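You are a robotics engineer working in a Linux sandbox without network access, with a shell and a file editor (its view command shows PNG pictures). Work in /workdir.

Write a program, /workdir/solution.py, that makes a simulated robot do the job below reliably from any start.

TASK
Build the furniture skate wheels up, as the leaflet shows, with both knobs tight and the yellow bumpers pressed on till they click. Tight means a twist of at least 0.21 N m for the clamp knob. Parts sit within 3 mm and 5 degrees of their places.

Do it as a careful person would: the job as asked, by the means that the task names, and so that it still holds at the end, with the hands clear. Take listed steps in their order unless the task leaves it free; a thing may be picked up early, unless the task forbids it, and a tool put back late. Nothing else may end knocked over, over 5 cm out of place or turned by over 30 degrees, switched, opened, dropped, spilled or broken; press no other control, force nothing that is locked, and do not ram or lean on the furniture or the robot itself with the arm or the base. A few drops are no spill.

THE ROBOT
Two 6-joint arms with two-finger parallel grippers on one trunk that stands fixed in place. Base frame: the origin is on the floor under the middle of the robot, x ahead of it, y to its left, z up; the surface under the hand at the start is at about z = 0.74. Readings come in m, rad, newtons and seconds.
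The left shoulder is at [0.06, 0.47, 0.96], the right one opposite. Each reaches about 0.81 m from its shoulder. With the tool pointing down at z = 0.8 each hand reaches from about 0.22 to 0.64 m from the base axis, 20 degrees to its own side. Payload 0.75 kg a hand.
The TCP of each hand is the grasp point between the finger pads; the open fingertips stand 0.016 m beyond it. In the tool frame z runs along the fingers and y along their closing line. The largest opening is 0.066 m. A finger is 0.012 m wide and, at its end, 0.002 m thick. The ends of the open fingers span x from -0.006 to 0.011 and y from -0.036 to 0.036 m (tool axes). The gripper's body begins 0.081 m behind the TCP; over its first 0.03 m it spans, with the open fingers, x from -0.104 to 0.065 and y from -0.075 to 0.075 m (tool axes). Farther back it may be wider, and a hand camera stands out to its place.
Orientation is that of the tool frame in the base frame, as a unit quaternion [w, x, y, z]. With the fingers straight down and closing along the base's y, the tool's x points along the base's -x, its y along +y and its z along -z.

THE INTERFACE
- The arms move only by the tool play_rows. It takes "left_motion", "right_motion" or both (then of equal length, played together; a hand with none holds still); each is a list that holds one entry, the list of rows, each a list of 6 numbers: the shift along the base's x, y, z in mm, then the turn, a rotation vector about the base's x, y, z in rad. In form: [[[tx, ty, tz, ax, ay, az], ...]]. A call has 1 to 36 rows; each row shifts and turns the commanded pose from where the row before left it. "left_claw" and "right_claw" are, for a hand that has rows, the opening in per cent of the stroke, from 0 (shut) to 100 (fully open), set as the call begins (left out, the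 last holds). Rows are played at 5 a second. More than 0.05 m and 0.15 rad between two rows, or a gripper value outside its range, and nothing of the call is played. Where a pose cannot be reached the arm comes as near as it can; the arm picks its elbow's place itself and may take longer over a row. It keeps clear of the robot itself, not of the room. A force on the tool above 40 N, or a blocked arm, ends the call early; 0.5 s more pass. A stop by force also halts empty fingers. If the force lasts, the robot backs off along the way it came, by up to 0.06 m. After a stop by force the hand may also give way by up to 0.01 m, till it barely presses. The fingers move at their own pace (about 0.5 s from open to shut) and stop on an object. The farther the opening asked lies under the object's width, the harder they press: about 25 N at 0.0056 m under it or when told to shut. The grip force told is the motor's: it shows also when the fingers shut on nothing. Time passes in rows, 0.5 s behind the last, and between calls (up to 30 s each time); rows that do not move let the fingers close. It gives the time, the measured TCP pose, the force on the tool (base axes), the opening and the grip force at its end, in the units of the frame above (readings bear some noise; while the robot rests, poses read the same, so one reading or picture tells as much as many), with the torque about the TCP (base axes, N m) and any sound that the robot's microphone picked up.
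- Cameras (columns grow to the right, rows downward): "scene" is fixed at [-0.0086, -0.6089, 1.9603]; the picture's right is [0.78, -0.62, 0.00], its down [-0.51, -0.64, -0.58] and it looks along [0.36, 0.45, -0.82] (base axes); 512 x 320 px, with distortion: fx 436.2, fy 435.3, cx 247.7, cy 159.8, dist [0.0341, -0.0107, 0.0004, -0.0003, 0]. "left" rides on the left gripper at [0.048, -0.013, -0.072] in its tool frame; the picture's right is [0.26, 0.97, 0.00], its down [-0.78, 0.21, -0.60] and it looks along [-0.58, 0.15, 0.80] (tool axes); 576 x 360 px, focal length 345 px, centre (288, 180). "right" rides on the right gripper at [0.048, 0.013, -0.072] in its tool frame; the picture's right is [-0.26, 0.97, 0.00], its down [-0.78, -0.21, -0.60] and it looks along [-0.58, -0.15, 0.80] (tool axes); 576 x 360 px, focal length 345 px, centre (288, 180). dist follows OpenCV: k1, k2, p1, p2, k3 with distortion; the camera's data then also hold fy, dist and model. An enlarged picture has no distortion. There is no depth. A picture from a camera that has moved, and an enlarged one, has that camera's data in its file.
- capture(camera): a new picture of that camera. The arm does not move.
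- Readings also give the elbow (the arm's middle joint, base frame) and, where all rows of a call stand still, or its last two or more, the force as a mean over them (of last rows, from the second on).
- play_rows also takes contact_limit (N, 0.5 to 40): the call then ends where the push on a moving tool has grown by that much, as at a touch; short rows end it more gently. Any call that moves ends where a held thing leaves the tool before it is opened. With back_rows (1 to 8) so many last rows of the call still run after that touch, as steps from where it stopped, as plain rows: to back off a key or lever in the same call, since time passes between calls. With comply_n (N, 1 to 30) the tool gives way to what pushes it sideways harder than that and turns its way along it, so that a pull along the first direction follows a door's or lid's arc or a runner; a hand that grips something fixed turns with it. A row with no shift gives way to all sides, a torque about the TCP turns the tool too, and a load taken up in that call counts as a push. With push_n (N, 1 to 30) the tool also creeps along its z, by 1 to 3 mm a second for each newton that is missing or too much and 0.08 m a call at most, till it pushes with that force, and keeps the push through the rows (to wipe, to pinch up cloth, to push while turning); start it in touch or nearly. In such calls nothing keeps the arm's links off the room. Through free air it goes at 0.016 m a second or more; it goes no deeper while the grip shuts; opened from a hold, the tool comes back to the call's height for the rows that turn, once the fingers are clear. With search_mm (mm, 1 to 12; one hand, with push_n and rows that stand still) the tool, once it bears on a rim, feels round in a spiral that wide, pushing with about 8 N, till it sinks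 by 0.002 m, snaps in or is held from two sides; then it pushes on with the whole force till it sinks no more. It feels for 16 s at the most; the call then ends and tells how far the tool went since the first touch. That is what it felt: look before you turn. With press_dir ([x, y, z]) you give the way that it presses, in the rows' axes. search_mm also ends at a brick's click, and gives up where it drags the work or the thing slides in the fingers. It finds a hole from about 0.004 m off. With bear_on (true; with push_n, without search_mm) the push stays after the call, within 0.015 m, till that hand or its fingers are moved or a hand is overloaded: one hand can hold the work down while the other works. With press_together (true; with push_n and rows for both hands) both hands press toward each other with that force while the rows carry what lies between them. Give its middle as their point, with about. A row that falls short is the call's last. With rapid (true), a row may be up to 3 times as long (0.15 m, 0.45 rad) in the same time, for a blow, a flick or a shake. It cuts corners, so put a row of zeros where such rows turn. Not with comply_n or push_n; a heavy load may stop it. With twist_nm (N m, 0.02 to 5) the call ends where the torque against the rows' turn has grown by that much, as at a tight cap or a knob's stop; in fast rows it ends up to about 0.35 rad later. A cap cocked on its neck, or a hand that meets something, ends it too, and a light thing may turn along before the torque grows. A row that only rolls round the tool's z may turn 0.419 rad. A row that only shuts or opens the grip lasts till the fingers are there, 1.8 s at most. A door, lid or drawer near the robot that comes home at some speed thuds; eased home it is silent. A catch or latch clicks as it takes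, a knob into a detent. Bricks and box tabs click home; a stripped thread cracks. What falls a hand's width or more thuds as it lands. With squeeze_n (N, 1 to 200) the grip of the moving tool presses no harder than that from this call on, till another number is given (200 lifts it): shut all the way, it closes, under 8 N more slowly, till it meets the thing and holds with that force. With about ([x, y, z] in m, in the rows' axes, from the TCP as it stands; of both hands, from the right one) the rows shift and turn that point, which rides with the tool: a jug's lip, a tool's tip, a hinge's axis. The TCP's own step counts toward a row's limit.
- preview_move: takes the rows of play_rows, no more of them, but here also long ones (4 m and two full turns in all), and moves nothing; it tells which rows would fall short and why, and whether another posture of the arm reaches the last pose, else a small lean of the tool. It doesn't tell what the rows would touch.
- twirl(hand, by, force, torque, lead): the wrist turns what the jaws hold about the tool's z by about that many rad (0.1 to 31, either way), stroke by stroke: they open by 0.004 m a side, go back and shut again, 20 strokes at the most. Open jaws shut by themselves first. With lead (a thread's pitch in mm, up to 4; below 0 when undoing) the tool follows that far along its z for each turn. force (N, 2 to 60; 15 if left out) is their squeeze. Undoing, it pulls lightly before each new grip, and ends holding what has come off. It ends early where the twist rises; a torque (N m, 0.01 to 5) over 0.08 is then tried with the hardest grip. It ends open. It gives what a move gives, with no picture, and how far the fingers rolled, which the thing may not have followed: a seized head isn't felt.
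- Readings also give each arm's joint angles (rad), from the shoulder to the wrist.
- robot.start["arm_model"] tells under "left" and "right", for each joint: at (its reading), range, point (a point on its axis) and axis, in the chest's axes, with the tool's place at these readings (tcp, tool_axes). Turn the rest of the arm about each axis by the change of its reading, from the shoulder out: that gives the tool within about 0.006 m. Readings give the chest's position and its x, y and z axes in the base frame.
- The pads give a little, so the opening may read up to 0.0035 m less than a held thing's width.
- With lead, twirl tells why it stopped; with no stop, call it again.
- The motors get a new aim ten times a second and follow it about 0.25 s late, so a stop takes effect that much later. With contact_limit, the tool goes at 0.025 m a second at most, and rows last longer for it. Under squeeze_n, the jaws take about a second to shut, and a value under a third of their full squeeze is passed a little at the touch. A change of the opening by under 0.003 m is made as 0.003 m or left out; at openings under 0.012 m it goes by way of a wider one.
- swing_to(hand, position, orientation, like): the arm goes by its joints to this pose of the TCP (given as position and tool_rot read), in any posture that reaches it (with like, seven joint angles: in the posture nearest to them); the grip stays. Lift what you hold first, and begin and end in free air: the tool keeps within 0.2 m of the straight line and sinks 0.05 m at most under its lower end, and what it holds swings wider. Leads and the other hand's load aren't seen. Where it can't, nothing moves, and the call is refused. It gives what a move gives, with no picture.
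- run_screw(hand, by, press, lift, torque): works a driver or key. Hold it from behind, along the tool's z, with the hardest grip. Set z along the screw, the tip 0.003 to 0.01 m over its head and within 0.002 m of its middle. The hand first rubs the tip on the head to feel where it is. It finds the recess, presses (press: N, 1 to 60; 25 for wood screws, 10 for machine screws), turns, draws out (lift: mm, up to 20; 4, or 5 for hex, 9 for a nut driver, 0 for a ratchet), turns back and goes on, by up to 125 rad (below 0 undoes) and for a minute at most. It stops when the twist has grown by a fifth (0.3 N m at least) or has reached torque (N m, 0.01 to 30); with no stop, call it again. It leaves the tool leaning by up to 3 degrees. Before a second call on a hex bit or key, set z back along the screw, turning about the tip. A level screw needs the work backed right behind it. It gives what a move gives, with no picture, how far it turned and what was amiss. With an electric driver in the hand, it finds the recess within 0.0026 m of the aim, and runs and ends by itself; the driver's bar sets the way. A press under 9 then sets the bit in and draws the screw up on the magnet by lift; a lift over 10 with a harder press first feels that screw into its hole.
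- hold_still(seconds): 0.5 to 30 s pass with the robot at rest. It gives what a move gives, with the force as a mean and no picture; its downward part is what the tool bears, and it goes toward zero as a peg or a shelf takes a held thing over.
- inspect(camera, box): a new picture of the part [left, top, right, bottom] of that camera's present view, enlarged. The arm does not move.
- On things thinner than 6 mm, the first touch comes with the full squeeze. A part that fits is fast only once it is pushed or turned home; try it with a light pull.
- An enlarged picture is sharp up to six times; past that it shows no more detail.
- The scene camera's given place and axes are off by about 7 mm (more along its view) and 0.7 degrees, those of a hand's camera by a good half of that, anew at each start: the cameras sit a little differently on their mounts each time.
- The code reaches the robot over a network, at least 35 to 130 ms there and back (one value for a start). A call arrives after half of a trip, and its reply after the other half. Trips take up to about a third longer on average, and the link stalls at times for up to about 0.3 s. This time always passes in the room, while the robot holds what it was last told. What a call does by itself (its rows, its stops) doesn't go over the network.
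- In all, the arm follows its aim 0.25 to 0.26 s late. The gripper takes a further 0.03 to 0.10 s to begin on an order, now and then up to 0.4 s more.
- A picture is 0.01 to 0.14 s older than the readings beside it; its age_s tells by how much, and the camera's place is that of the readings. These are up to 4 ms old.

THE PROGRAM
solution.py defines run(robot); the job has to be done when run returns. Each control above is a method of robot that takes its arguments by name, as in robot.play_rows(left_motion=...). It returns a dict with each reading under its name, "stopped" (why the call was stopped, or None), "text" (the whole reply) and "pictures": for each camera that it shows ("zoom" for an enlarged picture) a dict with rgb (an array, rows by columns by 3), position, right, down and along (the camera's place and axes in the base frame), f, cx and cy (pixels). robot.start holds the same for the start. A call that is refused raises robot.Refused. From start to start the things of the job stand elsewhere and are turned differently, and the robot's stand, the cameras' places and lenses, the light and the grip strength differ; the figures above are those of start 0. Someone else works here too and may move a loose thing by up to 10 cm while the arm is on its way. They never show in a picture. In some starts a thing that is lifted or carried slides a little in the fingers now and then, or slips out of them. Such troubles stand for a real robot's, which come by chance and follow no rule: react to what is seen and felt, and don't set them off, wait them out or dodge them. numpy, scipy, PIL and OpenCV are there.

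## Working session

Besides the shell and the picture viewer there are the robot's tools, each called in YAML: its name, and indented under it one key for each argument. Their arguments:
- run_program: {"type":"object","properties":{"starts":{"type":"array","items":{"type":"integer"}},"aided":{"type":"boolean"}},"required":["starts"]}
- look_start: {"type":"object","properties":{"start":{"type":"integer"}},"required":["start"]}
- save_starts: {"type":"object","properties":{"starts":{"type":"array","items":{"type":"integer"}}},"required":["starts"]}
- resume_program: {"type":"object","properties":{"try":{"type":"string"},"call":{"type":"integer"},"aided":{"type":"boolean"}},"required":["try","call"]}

Start 0 reads:
time: 0.0
left_position: [0.2802, 0.0677, 1.0453]
left_tool_rot: [-0.005, 0.002, 1.0, 0.007]
left_force: [0.0, -0.5, 0.2]
left_wrist_torque: [-0.01, -0.05, 0.0]
left_gripper_width: 0.0661
left_grip_force: 0.0
left_joint angles: [1.07, 0.367, 0.0, 1.115, 0.002, 1.676, 1.065]
left_elbow: [0.1377, 0.3269, 1.219]
right_position: [0.3767, -0.2459, 1.05]
right_tool_rot: [-0.006, -0.002, 1.0, -0.005]
right_force: [-0.2, 0.6, -1.1]
right_wrist_torque: [-0.03, 0.03, 0.02]
right_gripper_width: 0.0661
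right_grip_force: 0.1
right_joint angles: [0.616, 0.106, 0.0, 1.471, 0.0, 1.58, 0.613]
right_elbow: [0.134, -0.417, 1.252]
chest position: [-0.0002, -0.0001, 0.9599]
chest axes: [[1.0, 0.0, 0.0], [0.0, 1.0, 0.0], [0.0, 0.0, 1.0]]
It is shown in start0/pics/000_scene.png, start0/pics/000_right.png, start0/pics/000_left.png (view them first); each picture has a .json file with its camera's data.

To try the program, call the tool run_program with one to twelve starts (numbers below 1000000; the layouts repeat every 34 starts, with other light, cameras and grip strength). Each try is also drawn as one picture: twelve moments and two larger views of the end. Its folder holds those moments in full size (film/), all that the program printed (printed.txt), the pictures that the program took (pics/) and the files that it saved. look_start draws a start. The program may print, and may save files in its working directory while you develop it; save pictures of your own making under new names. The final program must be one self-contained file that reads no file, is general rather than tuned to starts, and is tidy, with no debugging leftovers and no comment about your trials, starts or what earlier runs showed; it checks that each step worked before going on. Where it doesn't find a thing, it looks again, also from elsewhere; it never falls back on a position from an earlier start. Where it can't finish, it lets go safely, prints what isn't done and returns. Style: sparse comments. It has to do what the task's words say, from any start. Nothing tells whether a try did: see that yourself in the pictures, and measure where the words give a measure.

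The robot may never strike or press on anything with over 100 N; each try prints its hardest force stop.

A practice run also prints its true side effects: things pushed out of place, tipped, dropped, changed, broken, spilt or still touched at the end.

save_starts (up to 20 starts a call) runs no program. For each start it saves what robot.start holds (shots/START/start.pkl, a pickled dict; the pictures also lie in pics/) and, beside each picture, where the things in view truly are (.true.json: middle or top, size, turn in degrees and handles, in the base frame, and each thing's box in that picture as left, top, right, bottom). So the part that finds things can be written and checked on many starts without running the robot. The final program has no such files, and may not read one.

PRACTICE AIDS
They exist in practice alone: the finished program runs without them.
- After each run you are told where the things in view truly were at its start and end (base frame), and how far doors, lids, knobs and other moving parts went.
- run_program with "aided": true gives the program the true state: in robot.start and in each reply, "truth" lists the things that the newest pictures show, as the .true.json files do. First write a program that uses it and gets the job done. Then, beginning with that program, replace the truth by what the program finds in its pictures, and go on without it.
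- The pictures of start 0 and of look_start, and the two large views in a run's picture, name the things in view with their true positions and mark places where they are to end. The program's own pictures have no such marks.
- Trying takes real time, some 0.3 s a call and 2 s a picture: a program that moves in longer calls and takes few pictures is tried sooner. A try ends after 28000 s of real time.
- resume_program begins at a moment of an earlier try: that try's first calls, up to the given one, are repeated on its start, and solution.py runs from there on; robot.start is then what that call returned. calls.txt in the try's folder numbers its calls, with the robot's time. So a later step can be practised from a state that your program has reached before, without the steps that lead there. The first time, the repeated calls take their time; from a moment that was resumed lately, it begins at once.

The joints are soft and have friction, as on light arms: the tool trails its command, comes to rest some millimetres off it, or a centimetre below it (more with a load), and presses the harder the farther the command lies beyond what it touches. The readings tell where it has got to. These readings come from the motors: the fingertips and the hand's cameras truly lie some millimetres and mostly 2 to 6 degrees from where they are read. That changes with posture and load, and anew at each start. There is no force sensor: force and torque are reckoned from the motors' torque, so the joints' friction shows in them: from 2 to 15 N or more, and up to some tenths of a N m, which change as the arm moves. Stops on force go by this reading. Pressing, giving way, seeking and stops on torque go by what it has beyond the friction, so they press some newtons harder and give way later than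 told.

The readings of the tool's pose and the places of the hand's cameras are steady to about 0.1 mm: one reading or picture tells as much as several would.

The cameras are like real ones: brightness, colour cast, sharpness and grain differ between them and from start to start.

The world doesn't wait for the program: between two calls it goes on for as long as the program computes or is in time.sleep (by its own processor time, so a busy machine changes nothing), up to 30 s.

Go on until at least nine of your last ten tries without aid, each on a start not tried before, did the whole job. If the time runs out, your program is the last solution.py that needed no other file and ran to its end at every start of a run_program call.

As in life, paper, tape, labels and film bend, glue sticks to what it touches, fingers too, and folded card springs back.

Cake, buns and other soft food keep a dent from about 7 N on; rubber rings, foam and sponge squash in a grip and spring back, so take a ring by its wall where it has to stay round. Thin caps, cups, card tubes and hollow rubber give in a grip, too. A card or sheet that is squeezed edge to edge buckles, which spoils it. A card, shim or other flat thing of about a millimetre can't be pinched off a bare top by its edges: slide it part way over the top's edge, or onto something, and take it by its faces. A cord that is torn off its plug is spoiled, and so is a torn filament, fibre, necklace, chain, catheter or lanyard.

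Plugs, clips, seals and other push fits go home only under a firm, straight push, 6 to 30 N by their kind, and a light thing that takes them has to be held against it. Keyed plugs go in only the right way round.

```bash
cd /workdir; ls -laR . | head -60; cat start0/pics/*.json; nproc; free -g; python3 -c "import numpy, scipy, cv2, PIL; print(numpy.__version__, scipy.__version__, cv2.__version__, PIL.__version__)"; python3 --version
```

```text
.:
total 16
drwxr-xr-x  4 agent agent 4096 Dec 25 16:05 .
drwxr-xr-x 22 root  root  4096 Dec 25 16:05 ..
drwxr-xr-x  2 agent agent 4096 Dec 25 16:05 pics
drwxr-xr-x  3 agent agent 4096 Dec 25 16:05 start0

./pics:
total 8
drwxr-xr-x 2 agent agent 4096 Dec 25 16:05 .
drwxr-xr-x 4 agent agent 4096 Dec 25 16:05 ..

./start0:
total 12
drwxr-xr-x 3 agent agent 4096 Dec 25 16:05 .
drwxr-xr-x 4 agent agent 4096 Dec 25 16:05 ..
drwxr-xr-x 2 agent agent 4096 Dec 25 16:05 pics

./start0/pics:
total 892
drwxr-xr-x 2 agent agent   4096 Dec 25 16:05 .
drwxr-xr-x 3 agent agent   4096 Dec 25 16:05 ..
-rw-r--r-- 1 agent agent    198 Jan  1  1970 000_left.json
-rw-r--r-- 1 agent agent 307773 Jan  1  1970 000_left.png
-rw-r--r-- 1 agent agent    198 Jan  1  1970 000_right.json
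-rw-r--r-- 1 agent agent 315684 Jan  1  1970 000_right.png
-rw-r--r-- 1 agent agent    279 Jan  1  1970 000_scene.json
-rw-r--r-- 1 agent agent 261750 Jan  1  1970 000_scene.png
{"position": [0.2321, 0.0551, 1.1189], "right": [-0.2538, 0.9671, 0.0154], "down": [0.7816, 0.1957, 0.5924], "along": [0.5699, 0.1623, -0.8055], "f": 345.0, "cx": 288.0, "cy": 180.0, "age_s": 0.016}{"position": [0.3288, -0.2334, 1.1238], "right": [0.252, 0.9677, -0.0137], "down": [0.7841, -0.1958, 0.589], "along": [0.5672, -0.1592, -0.8081], "f": 345.0, "cx": 288.0, "cy": 180.0, "age_s": 0.03}{"position": [-0.0086, -0.6089, 1.9603], "right": [0.7813, -0.6241, 0.0], "down": [-0.5087, -0.6369, -0.5793], "along": [0.3616, 0.4527, -0.8151], "f": 436.2, "cx": 247.7, "cy": 159.8, "fy": 435.3, "dist": [0.0341, -0.0107, 0.0004, -0.0003, 0], "model": "radial", "age_s": 0.023}2
               total        used        free      shared  buff/cache   available
Mem:               3           0           3           0           0           3
Swap:              0           0           0
2.3.5 1.16.1 4.12.0 12.3.0
Python 3.13.15
```

View /workdir/start0/pics/000_scene.png

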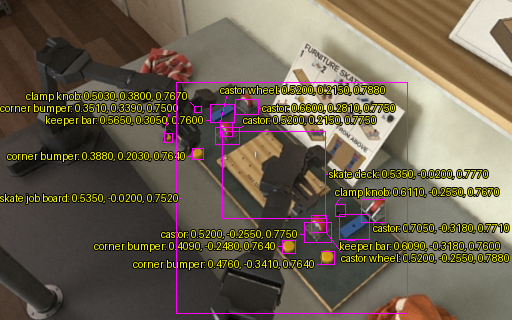

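View /workdir/start0/pics/000_right.png

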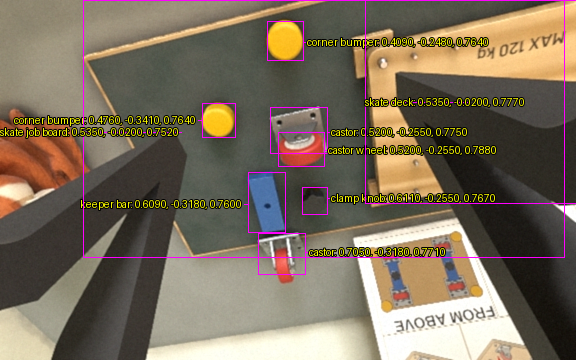

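View /workdir/start0/pics/000_left.png

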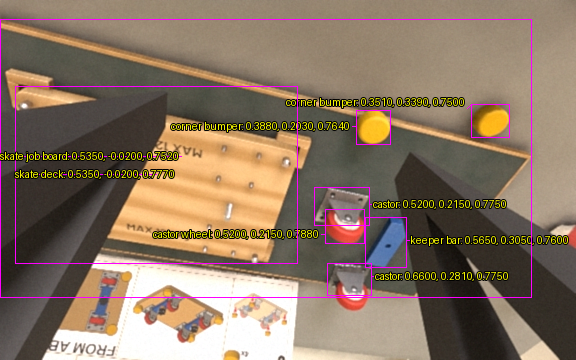

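save_starts:
  starts: [0,1,2,3,4,5,6,7,8,9,10,11,12,13,14,15,16,17,18,19]

```text
shots/0: start.pkl, pics/000_scene.true.json, pics/000_right.true.json, pics/000_left.true.json
shots/1: start.pkl, pics/000_scene.true.json, pics/000_right.true.json, pics/000_left.true.json
shots/2: start.pkl, pics/000_scene.true.json, pics/000_right.true.json, pics/000_left.true.json
shots/3: start.pkl, pics/000_scene.true.json, pics/000_right.true.json, pics/000_left.true.json
shots/4: start.pkl, pics/000_scene.true.json, pics/000_right.true.json, pics/000_left.true.json
shots/5: start.pkl, pics/000_scene.true.json, pics/000_right.true.json, pics/000_left.true.json
shots/6: start.pkl, pics/000_scene.true.json, pics/000_right.true.json, pics/000_left.true.json
shots/7: start.pkl, pics/000_scene.true.json, pics/000_right.true.json, pics/000_left.true.json
shots/8: start.pkl, pics/000_scene.true.json, pics/000_right.true.json, pics/000_left.true.json
shots/9: start.pkl, pics/000_scene.true.json, pics/000_right.true.json, pics/000_left.true.json
shots/10: start.pkl, pics/000_scene.true.json, pics/000_right.true.json, pics/000_left.true.json
shots/11: start.pkl, pics/000_scene.true.json, pics/000_right.true.json, pics/000_left.true.json
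shots/12: start.pkl, pics/000_scene.true.json, pics/000_right.true.json, pics/000_left.true.json
shots/13: start.pkl, pics/000_scene.true.json, pics/000_right.true.json, pics/000_left.true.json
shots/14: start.pkl, pics/000_scene.true.json, pics/000_right.true.json, pics/000_left.true.json
shots/15: start.pkl, pics/000_scene.true.json, pics/000_right.true.json, pics/000_left.true.json
shots/16: start.pkl, pics/000_scene.true.json, pics/000_right.true.json, pics/000_left.true.json
shots/17: start.pkl, pics/000_scene.true.json, pics/000_right.true.json, pics/000_left.true.json
shots/18: start.pkl, pics/000_scene.true.json, pics/000_right.true.json, pics/000_left.true.json
shots/19: start.pkl, pics/000_scene.true.json, pics/000_right.true.json, pics/000_left.true.json
```

look_start:
  start: 1

```text
time: 0.0
left_position: [0.3975, 0.1241, 0.9687]
left_tool_rot: [-0.005, 0.002, 1.0, 0.007]
left_force: [0.3, -1.0, 0.1]
left_wrist_torque: [0.01, -0.01, 0.03]
left_gripper_width: 0.0659
left_grip_force: 0.0
left_joint angles: [0.799, 0.469, 0.0, 1.21, -0.002, 1.48, 0.794]
left_elbow: [0.192, 0.3349, 1.201]
right_position: [0.2623, -0.12, 1.0695]
right_tool_rot: [-0.004, -0.002, 1.0, -0.006]
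right_force: [-0.6, -0.4, 0.3]
right_wrist_torque: [0.04, 0.0, -0.02]
right_gripper_width: 0.0659
right_grip_force: 0.0
right_joint angles: [1.045, 0.166, 0.0, 1.328, 0.002, 1.663, 1.042]
right_elbow: [0.1139, -0.3758, 1.246]
chest position: [0.0, 0.0001, 0.9599]
chest axes: [[1.0, 0.0, 0.0], [0.0, 1.0, 0.0], [0.0, 0.0, 1.0]]
pictures: runs/002_start1/pics/000_scene.png, runs/002_start1/pics/000_right.png, runs/002_start1/pics/000_left.png
```

```bash
cd /workdir; ls -R shots/0 runs; cat shots/0/pics/000_scene.true.json; echo; python3 -c "
import pickle
d=pickle.load(open('shots/0/start.pkl','rb'))
for k,v in d.items():
    if k=='pictures':
        for kk,vv in v.items(): print(kk,{a:(b.shape if hasattr(b,'shape') else b) for a,b in vv.items()})
    else: print(k,repr(v))
"
```

```text
runs:
002_start1

runs/002_start1:
pics

runs/002_start1/pics:
000_left.json
000_left.png
000_right.json
000_right.png
000_scene.json
000_scene.png

shots/0:
pics
start.pkl

shots/0/pics:
000_left.json
000_left.png
000_left.true.json
000_right.json
000_right.png
000_right.true.json
000_scene.json
000_scene.png
000_scene.true.json
{"time_s": 0.0, "things": [{"name": "castor", "centre": [0.52, 0.215, 0.775], "size": [0.058, 0.06, 0.043], "yaw": -90.0, "tilt": 0, "foot_top_z": [0.754, 0.797], "box": [215, 127, 239, 144]}, {"name": "castor", "centre": [0.66, 0.281, 0.775], "size": [0.058, 0.06, 0.043], "yaw": 97.0, "tilt": 0, "foot_top_z": [0.754, 0.797], "box": [235, 99, 258, 114]}, {"name": "castor", "centre": [0.52, -0.255, 0.775], "size": [0.058, 0.06, 0.043], "yaw": -90.0, "tilt": 0, "foot_top_z": [0.754, 0.797], "box": [304, 222, 331, 242]}, {"name": "castor", "centre": [0.705, -0.318, 0.771], "size": [0.058, 0.06, 0.043], "yaw": 1.0, "tilt": 22, "foot_top_z": [0.74, 0.802], "box": [361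, 199, 385, 222]}, {"name": "keeper bar", "centre": [0.565, 0.305, 0.76], "size": [0.032, 0.092, 0.012], "yaw": -90.0, "tilt": 0, "foot_top_z": [0.754, 0.766], "box": [210, 104, 234, 122]}, {"name": "keeper bar", "centre": [0.609, -0.318, 0.76], "size": [0.032, 0.092, 0.012], "yaw": -93.0, "tilt": 0, "foot_top_z": [0.754, 0.766], "box": [339, 214, 369, 239]}, {"name": "corner bumper", "centre": [0.388, 0.203, 0.764], "size": [0.035, 0.035, 0.02], "yaw": -142.0, "tilt": 0, "foot_top_z": [0.754, 0.774], "box": [192, 148, 203, 159]}, {"name": "corner bumper", "centre": [0.351, 0.339, 0.75], "size": [0.035, 0.035, 0.02], "yaw": 42.0, "tilt": 0, "foot_top_z": [0.74, 0.76], "box": [164, 133, 172, 142]}, {"name": "corner bumper", "centre": [0.409, -0.248, 0.764], "size": [0.035, 0.035, 0.02], "yaw": -58.0, "tilt": 0, "foot_top_z": [0.754, 0.774], "box": [282, 240, 295, 253]}, {"name": "corner bumper", "centre": [0.476, -0.341, 0.764], "size": [0.035, 0.035, 0.02], "yaw": 85.0, "tilt": 0, "foot_top_z": [0.754, 0.774], "box": [321, 251, 334, 264]}, {"name": "clamp knob", "centre": [0.503, 0.38, 0.767], "size": [0.032, 0.032, 0.026], "yaw": -155.0, "tilt": 0, "foot_top_z": [0.754, 0.78], "box": [194, 106, 201, 112]}, {"name": "clamp knob", "centre": [0.611, -0.255, 0.767], "size": [0.032, 0.032, 0.026], "yaw": 125.0, "tilt": 0, "foot_top_z": [0.754, 0.78], "box": [335, 204, 345, 216]}, {"name": "castor wheel", "centre": [0.52, -0.255, 0.788], "moves": "turns", "axis": [-1.0, 0.0, 0.0], "pivot": [0.52, -0.255, 0.788], "now": -0.0, "shut_open": [0.0, 360.0], "box": [311, 215, 326, 232]}, {"name": "castor wheel", "centre": [0.52, 0.215, 0.788], "moves": "turns", "axis": [-1.0, 0.0, 0.0], "pivot": [0.52, 0.215, 0.788], "now": -0.0, "shut_open": [0.0, 360.0], "box": [220, 122, 232, 136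]}, {"name": "skate deck", "centre": [0.535, -0.02, 0.777], "size": [0.3, 0.2, 0.047], "yaw": -90.0, "tilt": 0, "foot_top_z": [0.754, 0.801], "box": [222, 131, 325, 218]}, {"name": "skate job board", "centre": [0.535, -0.02, 0.752], "size": [0.88, 0.31, 0.024], "yaw": -90.0, "tilt": 0, "foot_top_z": [0.74, 0.764], "box": [176, 82, 407, 313]}]}
stopped None
text 'time: 0.0\nleft_position: [0.2802, 0.0677, 1.0453]\nleft_tool_rot: [-0.005, 0.002, 1.0, 0.007]\nleft_force: [0.0, -0.5, 0.2]\nleft_wrist_torque: [-0.01, -0.05, 0.0]\nleft_gripper_width: 0.0661\nleft_grip_force: 0.0\nleft_joint angles: [1.07, 0.367, 0.0, 1.115, 0.002, 1.676, 1.065]\nleft_elbow: [0.1377, 0.3269, 1.219]\nright_position: [0.3767, -0.2459, 1.05]\nright_tool_rot: [-0.006, -0.002, 1.0, -0.005]\nright_force: [-0.2, 0.6, -1.1]\nright_wrist_torque: [-0.03, 0.03, 0.02]\nright_gripper_width: 0.0661\nright_grip_force: 0.1\nright_joint angles: [0.616, 0.106, 0.0, 1.471, 0.0, 1.58, 0.613]\nright_elbow: [0.134, -0.417, 1.252]\nchest position: [-0.0002, -0.0001, 0.9599]\nchest axes: [[1.0, 0.0, 0.0], [0.0, 1.0, 0.0], [0.0, 0.0, 1.0]]'
time 0.0
left_position [0.2802, 0.0677, 1.0453]
left_tool_rot [-0.005, 0.002, 1.0, 0.007]
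left_force [0.0, -0.5, 0.2]
left_wrist_torque [-0.01, -0.05, 0.0]
left_gripper_width 0.0661
left_grip_force 0.0
left_joint angles [1.07, 0.367, 0.0, 1.115, 0.002, 1.676, 1.065]
left_elbow [0.1377, 0.3269, 1.219]
right_position [0.3767, -0.2459, 1.05]
right_tool_rot [-0.006, -0.002, 1.0, -0.005]
right_force [-0.2, 0.6, -1.1]
right_wrist_torque [-0.03, 0.03, 0.02]
right_gripper_width 0.0661
right_grip_force 0.1
right_joint angles [0.616, 0.106, 0.0, 1.471, 0.0, 1.58, 0.613]
right_elbow [0.134, -0.417, 1.252]
chest position [-0.0002, -0.0001, 0.9599]
chest axes [[1.0, 0.0, 0.0], [0.0, 1.0, 0.0], [0.0, 0.0, 1.0]]
scene {'position': (3,), 'right': (3,), 'down': (3,), 'along': (3,), 'f': 436.2, 'cx': 247.7, 'cy': 159.8, 'fy': 435.3, 'dist': (5,), 'model': 'radial', 'age_s': 0.023, 'rgb': (320, 512, 3)}
right {'position': (3,), 'right': (3,), 'down': (3,), 'along': (3,), 'f': 345.0, 'cx': 288.0, 'cy': 180.0, 'age_s': 0.03, 'rgb': (360, 576, 3)}
left {'position': (3,), 'right': (3,), 'down': (3,), 'along': (3,), 'f': 345.0, 'cx': 288.0, 'cy': 180.0, 'age_s': 0.016, 'rgb': (360, 576, 3)}
arm_model {'left': {'at': [1.06936, 0.36687, 0.0, 1.11579, 0.00122, 1.67569, 1.06535], 'range': [[-3.05433, 3.05433], [-1.81514, 1.22173], [0.0, 0.0], [0.03491, 3.10669], [-3.05433, 3.05433], [-1.8326, 2.19911], [-3.05433, 3.05433]], 'point': [[0.06, 0.47, -0.048], [0.06, 0.47, 0.0], [0.06, 0.47, 0.0], [0.1384, 0.3269, 0.2587], [0.2342, 0.1522, 0.2763], [0.2821, 0.0648, 0.285], [0.2811, 0.0663, 0.1803]], 'axis': [[0.0, 0.0, -1.0], [0.8769, 0.4806, 0.0], [0.0, 0.0, 0.0], [0.8769, 0.4806, 0.0], [-0.4788, 0.8735, -0.0879], [0.877, 0.4805, -0.0012], [0.0092, -0.0142, 0.9999]], 'slides': [False, False, False, False, False, False, False], 'tcp': [0.2803, 0.0677, 0.0853], 'tool_axes': [[-1.0, 0.0033, 0.0084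], [0.0034, 0.9999, 0.0142], [-0.0084, 0.0142, -0.9999]]}, 'right': {'at': [0.6161, 0.10699, 0.0, 1.47131, -0.00087, 1.57952, 0.61244], 'range': [[-3.05433, 3.05433], [-1.81514, 1.22173], [0.0, 0.0], [0.03491, 3.10669], [-3.05433, 3.05433], [-1.8326, 2.19911], [-3.05433, 3.05433]], 'point': [[0.06, -0.47, -0.0481], [0.06, -0.47, 0.0], [0.06, -0.47, 0.0], [0.1345, -0.4173, 0.2919], [0.2977, -0.3017, 0.2904], [0.3793, -0.2439, 0.2897], [0.378, -0.2449, 0.1849]], 'axis': [[0.0, 0.0, 1.0], [-0.5779, 0.8161, 0.0], [0.0, 0.0, 0.0], [-0.5779, 0.8161, 0.0], [0.8161, 0.5779, -0.0075], [-0.5779, 0.8161, -0.0008], [-0.0128, -0.01, -0.9999]], 'slides': [False, False, False, False, False, False, False], 'tcp': [0.3768, -0.2459, 0.0899], 'tool_axes': [[-0.9999, -0.0028, 0.012], [-0.003, 0.9999, -0.01], [-0.012, -0.01, -0.9999]]}}
```

View /workdir/runs/002_start1/pics/000_scene.png

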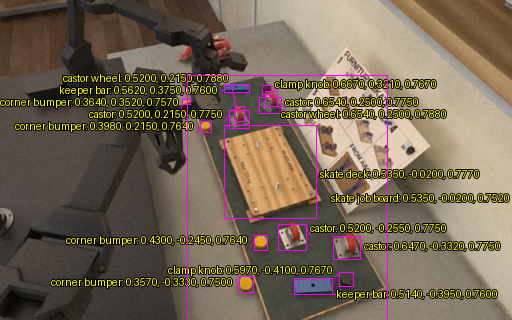

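save_starts:
  starts: [20,21,22,23,24,25,26,27,28,29,30,31,32,33,34,35]

```text
shots/20: start.pkl, pics/000_scene.true.json, pics/000_right.true.json, pics/000_left.true.json
shots/21: start.pkl, pics/000_scene.true.json, pics/000_right.true.json, pics/000_left.true.json
shots/22: start.pkl, pics/000_scene.true.json, pics/000_right.true.json, pics/000_left.true.json
shots/23: start.pkl, pics/000_scene.true.json, pics/000_right.true.json, pics/000_left.true.json
shots/24: start.pkl, pics/000_scene.true.json, pics/000_right.true.json, pics/000_left.true.json
shots/25: start.pkl, pics/000_scene.true.json, pics/000_right.true.json, pics/000_left.true.json
shots/26: start.pkl, pics/000_scene.true.json, pics/000_right.true.json, pics/000_left.true.json
shots/27: start.pkl, pics/000_scene.true.json, pics/000_right.true.json, pics/000_left.true.json
shots/28: start.pkl, pics/000_scene.true.json, pics/000_right.true.json, pics/000_left.true.json
shots/29: start.pkl, pics/000_scene.true.json, pics/000_right.true.json, pics/000_left.true.json
shots/30: start.pkl, pics/000_scene.true.json, pics/000_right.true.json, pics/000_left.true.json
shots/31: start.pkl, pics/000_scene.true.json, pics/000_right.true.json, pics/000_left.true.json
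shots/32: start.pkl, pics/000_scene.true.json, pics/000_right.true.json, pics/000_left.true.json
shots/33: start.pkl, pics/000_scene.true.json, pics/000_right.true.json, pics/000_left.true.json
shots/34: start.pkl, pics/000_scene.true.json, pics/000_right.true.json, pics/000_left.true.json
shots/35: start.pkl, pics/000_scene.true.json, pics/000_right.true.json, pics/000_left.true.json
```

```bash
cd /workdir; cat > truths.py <<'E'
import json,sys
for s in map(int,sys.argv[1:]):
    seen={}
    for c in ['scene','left','right']:
        for t in json.load(open(f'shots/{s}/pics/000_{c}.true.json'))['things']:
            if 'yaw' in t: seen[(t['name'],tuple(t['centre']))]=t
    print('--',s)
    by={}
    for (n,c),t in sorted(seen.items()):
        by.setdefault(n,[]).append(f"({c[0]*1000:.0f},{c[1]*1000:.0f},{c[2]*1000:.0f} y{t['yaw']:.0f}"+(f" t{t['tilt']}" if t['tilt'] else '')+")")
    for n in by: print('  ',n[:12],' '.join(by[n]))
E
python3 truths.py $(seq 0 11)
```

```text
-- 0
   castor (520,-255,775 y-90) (520,215,775 y-90) (660,281,775 y97) (705,-318,771 y1 t22)
   clamp knob (503,380,767 y-155) (611,-255,767 y125)
   corner bumpe (351,339,750 y42) (388,203,764 y-142) (409,-248,764 y-58) (476,-341,764 y85)
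   keeper bar (565,305,760 y-90) (609,-318,760 y-93)
   skate deck (535,-20,777 y-90)
   skate job bo (535,-20,752 y-90)
-- 1
   castor (520,-255,775 y-90) (520,215,775 y-90) (647,-332,775 y-104) (654,250,775 y108)
   clamp knob (597,-410,767 y86) (667,321,767 y-139)
   corner bumpe (357,-333,750 y144) (364,352,757 y-180 t27) (398,215,764 y-145) (430,-245,764 y90)
   keeper bar (514,-395,760 y73) (562,375,760 y71)
   skate deck (535,-20,777 y-90)
   skate job bo (535,-20,752 y-90)
-- 2
   castor (520,265,775 y-90) (664,-351,775 y160) (670,-252,775 y152) (700,297,773 y-132 t18)
   clamp knob (564,395,767 y41) (592,-333,767 y1)
   corner bumpe (350,-289,750 y-93) (354,254,750 y172) (360,328,750 y-60) (418,-210,764 y-30)
   keeper bar (501,-337,760 y-156) (641,437,760 y9)
   skate deck (535,30,777 y-90)
   skate job bo (535,30,752 y-90)
-- 3
   castor (570,-205,775 y-90) (570,265,775 y-90) (623,-282,775 y-3) (645,294,775 y173)
   clamp knob (698,-269,767 y107) (727,362,767 y74)
   corner bumpe (449,-294,764 y57) (456,260,764 y82) (490,411,764 y36) (494,-383,764 y92)
   keeper bar (633,-422,756 y67 t19) (691,456,760 y-112)
   skate deck (585,30,777 y-90)
   skate job bo (585,30,752 y-90)
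-- 4
   castor (520,-305,775 y-90) (520,165,775 y-90) (520,324,775 y24) (621,-321,775 y-80)
   clamp knob (596,-460,767 y-30) (646,301,767 y-96)
   corner bumpe (360,-308,757 y98 t87) (398,212,764 y-54) (430,-295,764 y90) (430,155,764 y90)
   keeper bar (673,-435,760 y157) (680,168,760 y8)
   skate deck (535,-70,777 y-90)
   skate job bo (535,-70,752 y-90)
-- 5
   castor (520,-305,775 y-90) (520,165,775 y-90) (630,-305,775 y-90) (630,165,775 y-90)
   clamp knob (512,-483,767 y-163) (533,359,767 y-115)
   corner bumpe (347,-317,750 y29) (400,170,764 y147) (405,-439,764 y-102) (485,265,764 y108)
   keeper bar (647,-489,760 y-47) (663,233,760 y-86)
   skate deck (535,-70,777 y-90)
-- 6
   castor (604,-359,775 y-84) (620,-155,775 y-90) (620,315,775 y-90) (779,427,775 y60)
   clamp knob (635,511,767 y122) (730,-297,767 y-7)
   corner bumpe (432,322,750 y143) (493,-152,764 y165) (535,-299,764 y-169) (539,434,764 y4)
   keeper bar (665,405,760 y-90) (698,-227,760 y75)
-- 7
   castor (562,278,775 y3) (570,-205,775 y-90) (587,491,771 y140 t14) (680,-205,775 y-90)
   clamp knob (567,-382,767 y145) (674,438,767 y-27)
   corner bumpe (439,-327,764 y90) (480,-195,764 y90) (480,255,764 y90) (481,384,764 y-29)
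   keeper bar (677,-305,760 y12) (704,351,760 y51)
   skate deck (585,30,777 y-90)
   skate job bo (585,30,752 y-90)
-- 8
   castor (520,-305,775 y-90) (520,165,775 y-90) (657,-327,775 y25) (686,197,775 y-48)
   clamp knob (609,251,767 y-153) (666,-470,767 y-64)
   corner bumpe (349,212,750 y-21) (430,155,764 y90) (437,-482,764 y-166) (442,-328,764 y37)
   keeper bar (565,-395,760 y-90) (653,342,760 y84)
   skate deck (535,-70,777 y-90)
   skate job bo (535,-70,752 y-90)
-- 9
   castor (512,212,775 y-145) (520,-255,775 y-90) (630,215,775 y-90) (704,-348,772 y-20 t18)
   clamp knob (533,-434,767 y87) (620,397,767 y-158)
   corner bumpe (354,-321,750 y-123) (361,342,750 y-135) (430,-245,764 y90) (430,205,764 y90)
   keeper bar (604,-271,760 y156) (624,315,760 y167)
   skate deck (535,-20,777 y-90)
   skate job bo (535,-20,752 y-90)
-- 10
   castor (515,279,775 y-171) (542,467,775 y-167) (546,-213,775 y86) (667,-249,775 y2)
   clamp knob (531,-361,767 y177) (675,387,767 y92)
   corner bumpe (342,-206,750 y-60) (347,332,750 y55) (392,261,764 y63) (466,-347,764 y-66)
   keeper bar (565,355,760 y-90) (663,-383,760 y148)
   skate deck (535,30,777 y-90)
   skate job bo (535,30,752 y-90)
-- 11
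   castor (570,-205,775 y-90) (570,265,775 y-90) (723,300,775 y65) (736,-252,775 y162)
   clamp knob (555,446,767 y-4) (672,-445,755 y14 t90)
   corner bumpe (457,-304,764 y180) (480,-195,764 y90) (493,273,764 y47) (503,360,764 y-14)
   keeper bar (637,-295,760 y99) (658,479,758 y177 t15)
   skate deck (585,30,777 y-90)
   skate job bo (585,30,752 y-90)
```

```bash
cd /workdir; python3 truths.py $(seq 12 35) | grep -v "job bo"
```

```text
-- 12
   castor (514,-317,775 y-173) (520,165,775 y-90) (595,-373,775 y-172) (634,326,775 y171)
   clamp knob (610,187,767 y12) (678,-427,767 y-47)
   corner bumpe (357,202,750 y97) (423,-312,764 y132) (430,155,764 y90) (452,-391,764 y-175)
   keeper bar (645,-513,759 y-58 t21) (701,211,755 y8 t27)
-- 13
   castor (520,-255,775 y-90) (520,215,775 y-90) (630,-255,775 y-90) (630,215,775 y-90)
   clamp knob (515,-370,767 y-102) (523,315,767 y71)
   corner bumpe (340,227,750 y140) (347,-335,750 y19) (402,-255,764 y-84) (430,205,764 y90)
   keeper bar (613,-342,760 y73) (697,310,758 y130 t16)
   skate deck (535,-20,777 y-90)
-- 14
   castor (520,265,775 y-90) (549,-373,775 y7) (582,359,775 y-83) (685,-307,775 y-30)
   clamp knob (565,446,767 y153) (620,-455,755 y-176 t90)
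   corner bumpe (356,-188,750 y142) (369,271,758 y-9 t36) (381,332,764 y-135) (383,-271,764 y115)
   keeper bar (580,-241,760 y-179) (651,365,760 y3)
   skate deck (535,30,777 y-90)
-- 15
   castor (570,-205,775 y-90) (570,265,775 y-90) (728,352,775 y37) (731,-295,775 y55)
   clamp knob (672,-375,767 y132) (705,443,767 y87)
   corner bumpe (411,-267,757 y88 t90) (436,367,764 y110) (448,-209,764 y117) (495,450,764 y-160)
   keeper bar (601,-375,760 y-6) (644,364,760 y-15)
   skate deck (585,30,777 y-90)
-- 16
   castor (570,265,775 y-90) (585,-206,775 y8) (680,-205,775 y-90) (718,409,775 y155)
   clamp knob (599,-339,767 y39) (607,378,767 y110)
   corner bumpe (385,-188,750 y78) (480,255,764 y90) (505,337,764 y-156) (517,-313,764 y-163)
   keeper bar (680,297,760 y14) (716,-299,760 y-84)
   skate deck (585,30,777 y-90)
-- 17
   castor (520,-305,775 y-90) (520,165,775 y-90) (656,-457,775 y85) (706,205,771 y-17 t18)
   clamp knob (593,-333,767 y-23) (632,318,767 y134)
   corner bumpe (359,-292,750 y-52) (403,220,764 y173) (480,-384,764 y-147) (498,363,764 y-75)
   keeper bar (537,-465,760 y2) (554,236,760 y-87)
   skate deck (535,-70,777 y-90)
-- 18
   castor (520,165,775 y-90) (568,-312,775 y6) (641,366,775 y-67) (665,-414,775 y77)
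   clamp knob (592,-380,767 y11) (675,263,767 y-37)
   corner bumpe (360,247,750 y1) (430,-295,764 y90) (480,-397,764 y-52) (497,360,764 y-119)
   keeper bar (513,-493,760 y-178) (620,178,760 y-149)
   skate deck (535,-70,777 y-90)
-- 19
   castor (518,235,775 y32) (571,-268,775 y133) (641,-458,775 y173) (685,287,775 y112)
   clamp knob (541,394,767 y113) (642,-368,767 y-93)
   corner bumpe (330,-298,750 y-59) (409,204,764 y32) (452,366,764 y-48) (453,-248,764 y79)
   keeper bar (537,-472,756 y113 t19) (609,309,760 y170)
   skate deck (535,-20,777 y-90)
-- 20
   castor (504,223,775 y-129) (520,-255,775 y-90) (661,364,775 y-178) (667,-373,775 y-31)
   clamp knob (550,355,767 y-5) (566,-346,767 y125)
   corner bumpe (334,-302,750 y166) (345,311,750 y-18) (453,-241,764 y122) (483,399,764 y56)
   keeper bar (607,226,760 y109) (612,-267,760 y-116)
   skate deck (535,-20,777 y-90)
-- 21
   castor (570,-255,775 y-90) (575,227,775 y-123) (704,-268,775 y65) (709,329,775 y172)
   clamp knob (566,-410,767 y119) (635,412,767 y-154)
   corner bumpe (395,291,750 y-169) (409,-262,757 y101 t87) (463,-408,764 y13) (480,205,764 y90)
   keeper bar (668,-458,760 y179) (708,236,760 y-75)
-- 22
   castor (551,264,775 y163) (570,-205,775 y-90) (680,-205,775 y-90) (715,360,775 y-94)
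   clamp knob (692,425,767 y168) (701,-271,767 y5)
   corner bumpe (409,348,750 y176) (452,-206,764 y-153) (467,-334,764 y-146) (480,255,764 y90)
   keeper bar (554,463,760 y92) (619,-333,760 y-62)
   skate deck (585,30,777 y-90)
-- 23
   castor (520,115,775 y-90) (532,-354,775 y93) (595,309,775 y-82) (630,-355,775 y-90)
   clamp knob (669,198,767 y48) (670,-437,767 y96)
   corner bumpe (355,-403,757 y104 t87) (439,-342,764 y90) (446,101,764 y-27) (485,260,764 y-134)
   keeper bar (608,209,760 y-177) (656,-535,760 y-104)
   skate deck (535,-120,777 y-90)
-- 24
   castor (500,382,773 y137 t17) (520,165,775 y-90) (563,-345,775 y176) (684,-334,775 y-45)
   clamp knob (594,-486,767 y-169) (621,326,767 y-128)
   corner bumpe (339,166,750 y-111) (404,191,764 y-129) (418,-319,764 y38) (483,-405,764 y159)
   keeper bar (579,-418,760 y106) (622,246,760 y-49)
   skate deck (535,-70,777 y-90)
-- 25
   castor (507,227,775 y142) (533,349,775 y-169) (630,-255,775 y-90) (646,-342,775 y-50)
   clamp knob (588,-419,767 y-42) (655,368,767 y15)
   corner bumpe (341,236,750 y137) (390,-254,764 y-63) (401,-335,764 y-148) (430,205,764 y90)
   keeper bar (503,-396,760 y-154) (629,310,760 y90)
   skate deck (535,-20,777 y-90)
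-- 26
   castor (570,-205,775 y-90) (570,265,775 y-90) (662,-217,775 y109) (751,352,773 y-128 t18)
   clamp knob (575,-346,767 y-142) (712,423,767 y-177)
   corner bumpe (396,-191,750 y-51) (437,-352,764 y-1) (445,264,764 y145) (484,402,764 y74)
   keeper bar (559,413,760 y14) (675,-350,760 y170)
-- 27
   castor (564,247,775 y156) (603,381,775 y-133) (653,-257,775 y43) (727,-345,775 y177)
   clamp knob (656,-419,767 y-17) (706,400,767 y178)
   corner bumpe (442,-379,764 y-167) (453,-246,764 y-53) (460,234,764 y59) (510,408,764 y67)
   keeper bar (582,-468,758 y155 t15) (728,321,760 y101)
   skate deck (585,-20,777 y-90)
-- 28
   castor (565,331,775 y-44) (570,-205,775 y-90) (685,425,775 y179) (708,-219,775 y32)
   clamp knob (556,420,767 y157) (677,-408,767 y133)
   corner bumpe (406,-254,750 y45) (445,379,764 y131) (497,-190,764 y-67) (534,254,764 y156)
   keeper bar (561,-351,760 y158) (687,320,760 y-100)
   skate deck (585,30,777 y-90)
-- 29
   castor (570,265,775 y-90) (651,264,775 y-75) (680,-205,775 y-90) (711,-384,775 y-153)
   clamp knob (581,-216,767 y-36) (655,420,767 y-139)
   corner bumpe (382,319,750 y152) (407,243,757 y-97 t87) (509,-390,764 y-90) (532,-288,764 y-69)
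   keeper bar (555,377,760 y34) (752,-290,757 y-124 t14)
   skate deck (585,30,777 y-90)
-- 30
   castor (570,-205,775 y-90) (570,265,775 y-90) (725,-288,775 y-80) (736,315,775 y92)
   clamp knob (600,468,767 y-132) (678,-360,767 y-146)
   corner bumpe (410,-284,750 y156) (419,-185,758 y114 t38) (492,272,764 y63) (509,379,764 y-179)
   keeper bar (615,-295,760 y-90) (723,419,760 y-158)
   skate deck (585,30,777 y-90)
-- 31
   castor (520,215,775 y-90) (531,-270,775 y177) (630,-255,775 y-90) (674,262,775 y3)
   clamp knob (484,-473,754 y13 t5) (594,402,767 y-91)
   corner bumpe (411,228,764 y-111) (422,391,764 y61) (430,-245,764 y90) (468,-386,764 y163)
   keeper bar (515,428,758 y9 t15) (638,-368,760 y-131)
   skate deck (535,-20,777 y-90)
-- 32
   castor (529,239,775 y-14) (573,-443,775 y-26) (667,-331,775 y160) (707,257,772 y126 t15)
   clamp knob (500,-423,767 y-8) (543,369,767 y106)
   corner bumpe (346,-307,750 y-142) (394,-248,764 y-75) (441,341,764 y-53) (465,411,764 y150)
   keeper bar (643,-439,760 y-179) (653,362,760 y-47)
   skate deck (535,-20,777 y-90)
-- 33
   castor (520,-255,775 y-90) (520,215,775 y-90) (661,-277,775 y-62) (704,299,772 y107 t18)
   clamp knob (602,-451,767 y128) (664,378,767 y6)
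   corner bumpe (346,237,750 y77) (430,-245,764 y90) (435,-379,764 y179) (462,390,764 y-107)
   keeper bar (506,-408,760 y12) (565,305,760 y-90)
   skate deck (535,-20,777 y-90)
-- 34
   castor (520,-255,775 y-90) (520,215,775 y-90) (660,281,775 y97) (705,-318,771 y1 t22)
   clamp knob (503,380,767 y-155) (611,-255,767 y125)
   corner bumpe (351,339,750 y42) (388,203,764 y-142) (409,-248,764 y-58) (476,-341,764 y85)
   keeper bar (565,305,760 y-90) (609,-318,760 y-93)
   skate deck (535,-20,777 y-90)
-- 35
   castor (520,-255,775 y-90) (520,215,775 y-90) (647,-332,775 y-104) (654,250,775 y108)
   clamp knob (597,-410,767 y86) (667,321,767 y-139)
   corner bumpe (357,-333,750 y144) (364,352,757 y-180 t27) (398,215,764 y-145) (430,-245,764 y90)
   keeper bar (514,-395,760 y73) (562,375,760 y71)
   skate deck (535,-20,777 y-90)
```

```bash
cd /workdir; cat > montage.py <<'E'
import sys, numpy as np, cv2
def montage(files,out,cols=3,scale=1.0,labels=None):
    ims=[cv2.imread(f) if isinstance(f,str) else f for f in files]
    h=max(i.shape[0] for i in ims); w=max(i.shape[1] for i in ims)
    rows=(len(ims)+cols-1)//cols
    M=np.zeros((rows*h,cols*w,3),np.uint8)
    for k,i in enumerate(ims):
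        r,c=divmod(k,cols); M[r*h:r*h+i.shape[0],c*w:c*w+i.shape[1]]=i
        lab=labels[k] if labels else (files[k][-24:] if isinstance(files[k],str) else '')
        cv2.putText(M,str(lab),(c*w+3,r*h+14),0,0.45,(0,255,0),1)
    if scale!=1: M=cv2.resize(M,None,fx=scale,fy=scale,interpolation=cv2.INTER_AREA if scale<1 else cv2.INTER_CUBIC)
    cv2.imwrite(out,M)
if __name__=='__main__':
    montage(sys.argv[4:],sys.argv[1],int(sys.argv[2]),float(sys.argv[3]))
E
mkdir -p v; python3 montage.py v/m.png 3 1 $(for s in 2 3 4 5 6 7 8 11 13; do echo shots/$s/pics/000_scene.png; done)
```

```text
(no output)
```

View /workdir/v/m.png

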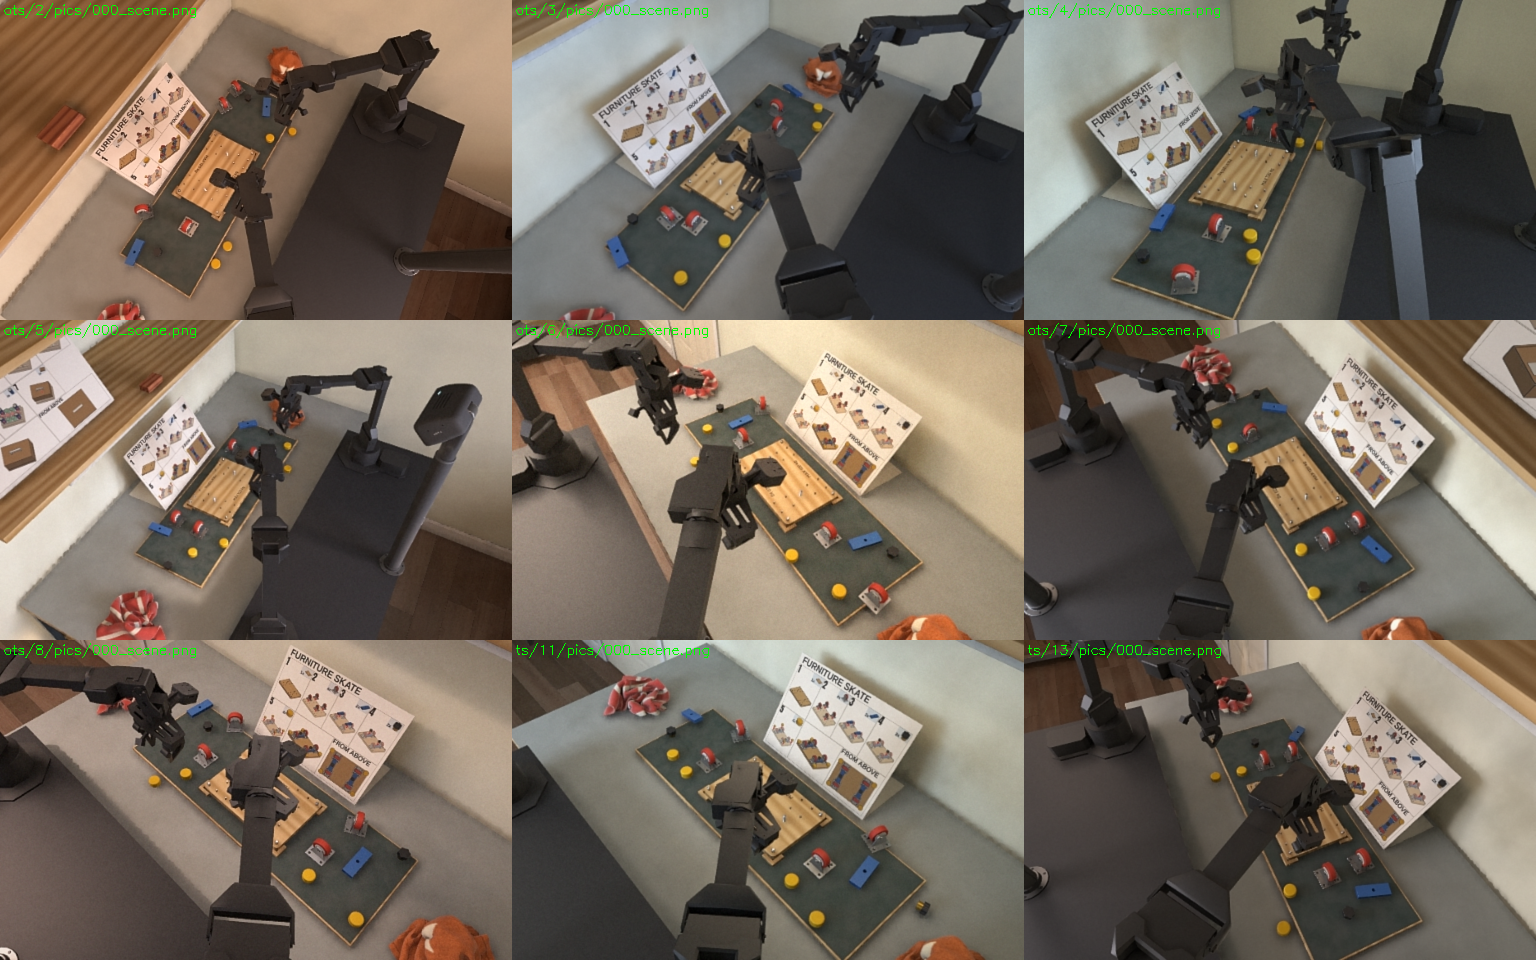

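```bash
cd /workdir; cat > solution.py <<'E'
import numpy as np
def run(robot):
    for box in ([250,10,420,170],[250,30,340,100],[300,40,390,110],[340,60,420,130],[250,70,340,140],[310,100,390,170],[330,245,400,290],[280,190,380,250]):
        r=robot.inspect(camera="scene",box=box)
        print(r['text']); print({k:(v.shape if hasattr(v,'shape') and v.size>5 else v) for k,v in r['pictures']['zoom'].items()})
    print(r.keys())
    r=robot.capture(camera="left"); print(r['text'], r.keys())
    print(r.get('truth'))
    print([m for m in dir(robot) if not m.startswith('_')])
E
```

```text
(no output)
```

run_program:
  starts: [11]
  aided: true

```text
start 11: the program ran to its end; ended at 1 s after 9 calls; force stops 0; side effects: none; picture: runs/004_start11/film.png
truly, at the start (base frame, m): castor middle [0.57, 0.265, 0.775], turned -90.0 degrees; castor middle [0.723, 0.3, 0.775], turned 65.0 degrees; castor middle [0.57, -0.205, 0.775], turned -90.0 degrees; castor middle [0.736, -0.252, 0.775], turned 162.0 degrees; keeper bar middle [0.658, 0.479, 0.758], turned 177.0 degrees; keeper bar middle [0.637, -0.295, 0.76], turned 99.0 degrees; corner bumper middle [0.493, 0.273, 0.764], turned 47.0 degrees; corner bumper middle [0.503, 0.36, 0.764], turned -14.0 degrees; corner bumper middle [0.48, -0.195, 0.764], turned 90.0 degrees; corner bumper middle [0.457, -0.304, 0.764], turned 180.0 degrees; clamp knob middle [0.555, 0.446, 0.767], turned -4.0 degrees; clamp knob middle [0.672, -0.445, 0.755], turned 14.0 degrees; castor wheel middle [0.57, -0.205, 0.788], turned to -0.0 degrees (shut 0.0, open 360.0); skate deck middle [0.585, 0.03, 0.777], turned -90.0 degrees; skate job board middle [0.585, 0.03, 0.752], turned -90.0 degrees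; towel middle [0.572, 0.686, 0.761], its own corners [[0.536, 0.659, 0.743], [0.622, 0.581, 0.743], [0.601, 0.842, 0.745], [0.438, 0.687, 0.744]], 30% lying open
truly, at the end (base frame, m): castor middle [0.57, 0.265, 0.775], turned -90.0 degrees; castor middle [0.723, 0.3, 0.775], turned 65.0 degrees; castor middle [0.57, -0.205, 0.775], turned -90.0 degrees; castor middle [0.736, -0.252, 0.775], turned 162.0 degrees; keeper bar middle [0.658, 0.479, 0.758], turned 177.0 degrees; keeper bar middle [0.637, -0.295, 0.76], turned 99.0 degrees; corner bumper middle [0.493, 0.273, 0.764], turned 47.0 degrees; corner bumper middle [0.503, 0.36, 0.764], turned -14.0 degrees; corner bumper middle [0.48, -0.195, 0.764], turned 90.0 degrees; corner bumper middle [0.457, -0.304, 0.764], turned 180.0 degrees; clamp knob middle [0.555, 0.446, 0.767], turned -4.0 degrees; clamp knob middle [0.672, -0.445, 0.755], turned 14.0 degrees; castor wheel middle [0.57, -0.205, 0.788], turned to -0.0 degrees (shut 0.0, open 360.0); skate deck middle [0.585, 0.03, 0.777], turned -90.0 degrees; skate job board middle [0.585, 0.03, 0.752], turned -90.0 degrees; towel middle [0.572, 0.686, 0.761], its own corners [[0.536, 0.659, 0.743], [0.622, 0.581, 0.743], [0.601, 0.842, 0.745], [0.438, 0.687, 0.744]], 30% lying open
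truly, parts that move: castor wheel turns from 0 (shut) to 360 (open) degrees: -0 at the start, -0 to -0 on the way, -0 at the end
n', 'truth', 'pictures'])
[{'name': 'castor', 'centre': [0.57, 0.265, 0.775], 'size': [0.058, 0.06, 0.043], 'yaw': -90.0, 'tilt': 0, 'foot_top_z': [0.754, 0.797]}, {'name': 'castor', 'centre': [0.723, 0.3, 0.775], 'size': [0.058, 0.06, 0.043], 'yaw': 65.0, 'tilt': 0, 'foot_top_z': [0.754, 0.797]}, {'name': 'castor', 'centre': [0.57, -0.205, 0.775], 'size': [0.058, 0.06, 0.043], 'yaw': -90.0, 'tilt': 0, 'foot_top_z': [0.754, 0.797]}, {'name': 'castor', 'centre': [0.736, -0.252, 0.775], 'size': [0.058, 0.06, 0.043], 'yaw': 162.0, 'tilt': 0, 'foot_top_z': [0.754, 0.797]}, {'name': 'keeper bar', 'centre': [0.658, 0.479, 0.758], 'size': [0.032, 0.092, 0.012], 'yaw': 177.0, 'tilt': 15, 'foot_top_z': [0.74, 0.776]}, {'name': 'keeper bar', 'centre': [0.637, -0.295, 0.76], 'size': [0.032, 0.092, 0.012], 'yaw': 99.0, 'tilt': 0, 'foot_top_z': [0.754, 0.766]}, {'name': 'corner bumper', 'centre': [0.493, 0.273, 0.764], 'size': [0.035, 0.035, 0.02], 'yaw': 47.0, 'tilt': 0, 'foot_top_z': [0.754, 0.774]}, {'name': 'corner bumper', 'centre': [0.503, 0.36, 0.764], 'size': [0.035, 0.035, 0.02], 'yaw': -14.0, 'tilt': 0, 'foot_top_z': [0.754, 0.774]}, {'name': 'corner bumper', 'centre': [0.48, -0.195, 0.764], 'size': [0.035, 0.035, 0.02], 'yaw': 90.0, 'tilt': 0, 'foot_top_z': [0.754, 0.774]}, {'name': 'corner bumper', 'centre': [0.457, -0.304, 0.764], 'size': [0.035, 0.035, 0.02], 'yaw': 180.0, 'tilt': 0, 'foot_top_z': [0.754, 0.774]}, {'name': 'clamp knob', 'centre': [0.555, 0.446, 0.767], 'size': [0.032, 0.032, 0.026], 'yaw': -4.0, 'tilt': 0, 'foot_top_z': [0.754, 0.78]}, {'name': 'clamp knob', 'centre': [0.672, -0.445, 0.755], 'size': [0.032, 0.032, 0.026], 'yaw':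 14.0, 'tilt': 90, 'foot_top_z': [0.736, 0.775]}, {'name': 'castor wheel', 'centre': [0.57, -0.205, 0.788], 'moves': 'turns', 'axis': [-1.0, 0.0, 0.0], 'pivot': [0.57, -0.205, 0.788], 'now': -0.0, 'shut_open': [0.0, 360.0]}, {'name': 'skate deck', 'centre': [0.585, 0.03, 0.777], 'size': [0.3, 0.2, 0.047], 'yaw': -90.0, 'tilt': 0, 'foot_top_z': [0.754, 0.801]}, {'name': 'skate job board', 'centre': [0.585, 0.03, 0.752], 'size': [0.88, 0.31, 0.024], 'yaw': -90.0, 'tilt': 0, 'foot_top_z': [0.74, 0.764]}, {'name': 'towel', 'centre': [0.572, 0.686, 0.761], 'corners': [[0.438, 0.687, 0.744], [0.581, 0.575, 0.744], [0.67, 0.75, 0.743], [0.601, 0.842, 0.745]], 'top_z': 0.816, 'own_corners': [[0.536, 0.659, 0.743], [0.622, 0.581, 0.743], [0.601, 0.842, 0.745], [0.438, 0.687, 0.744]], 'lies_open': 0.3}]
['Refused', 'start']
```

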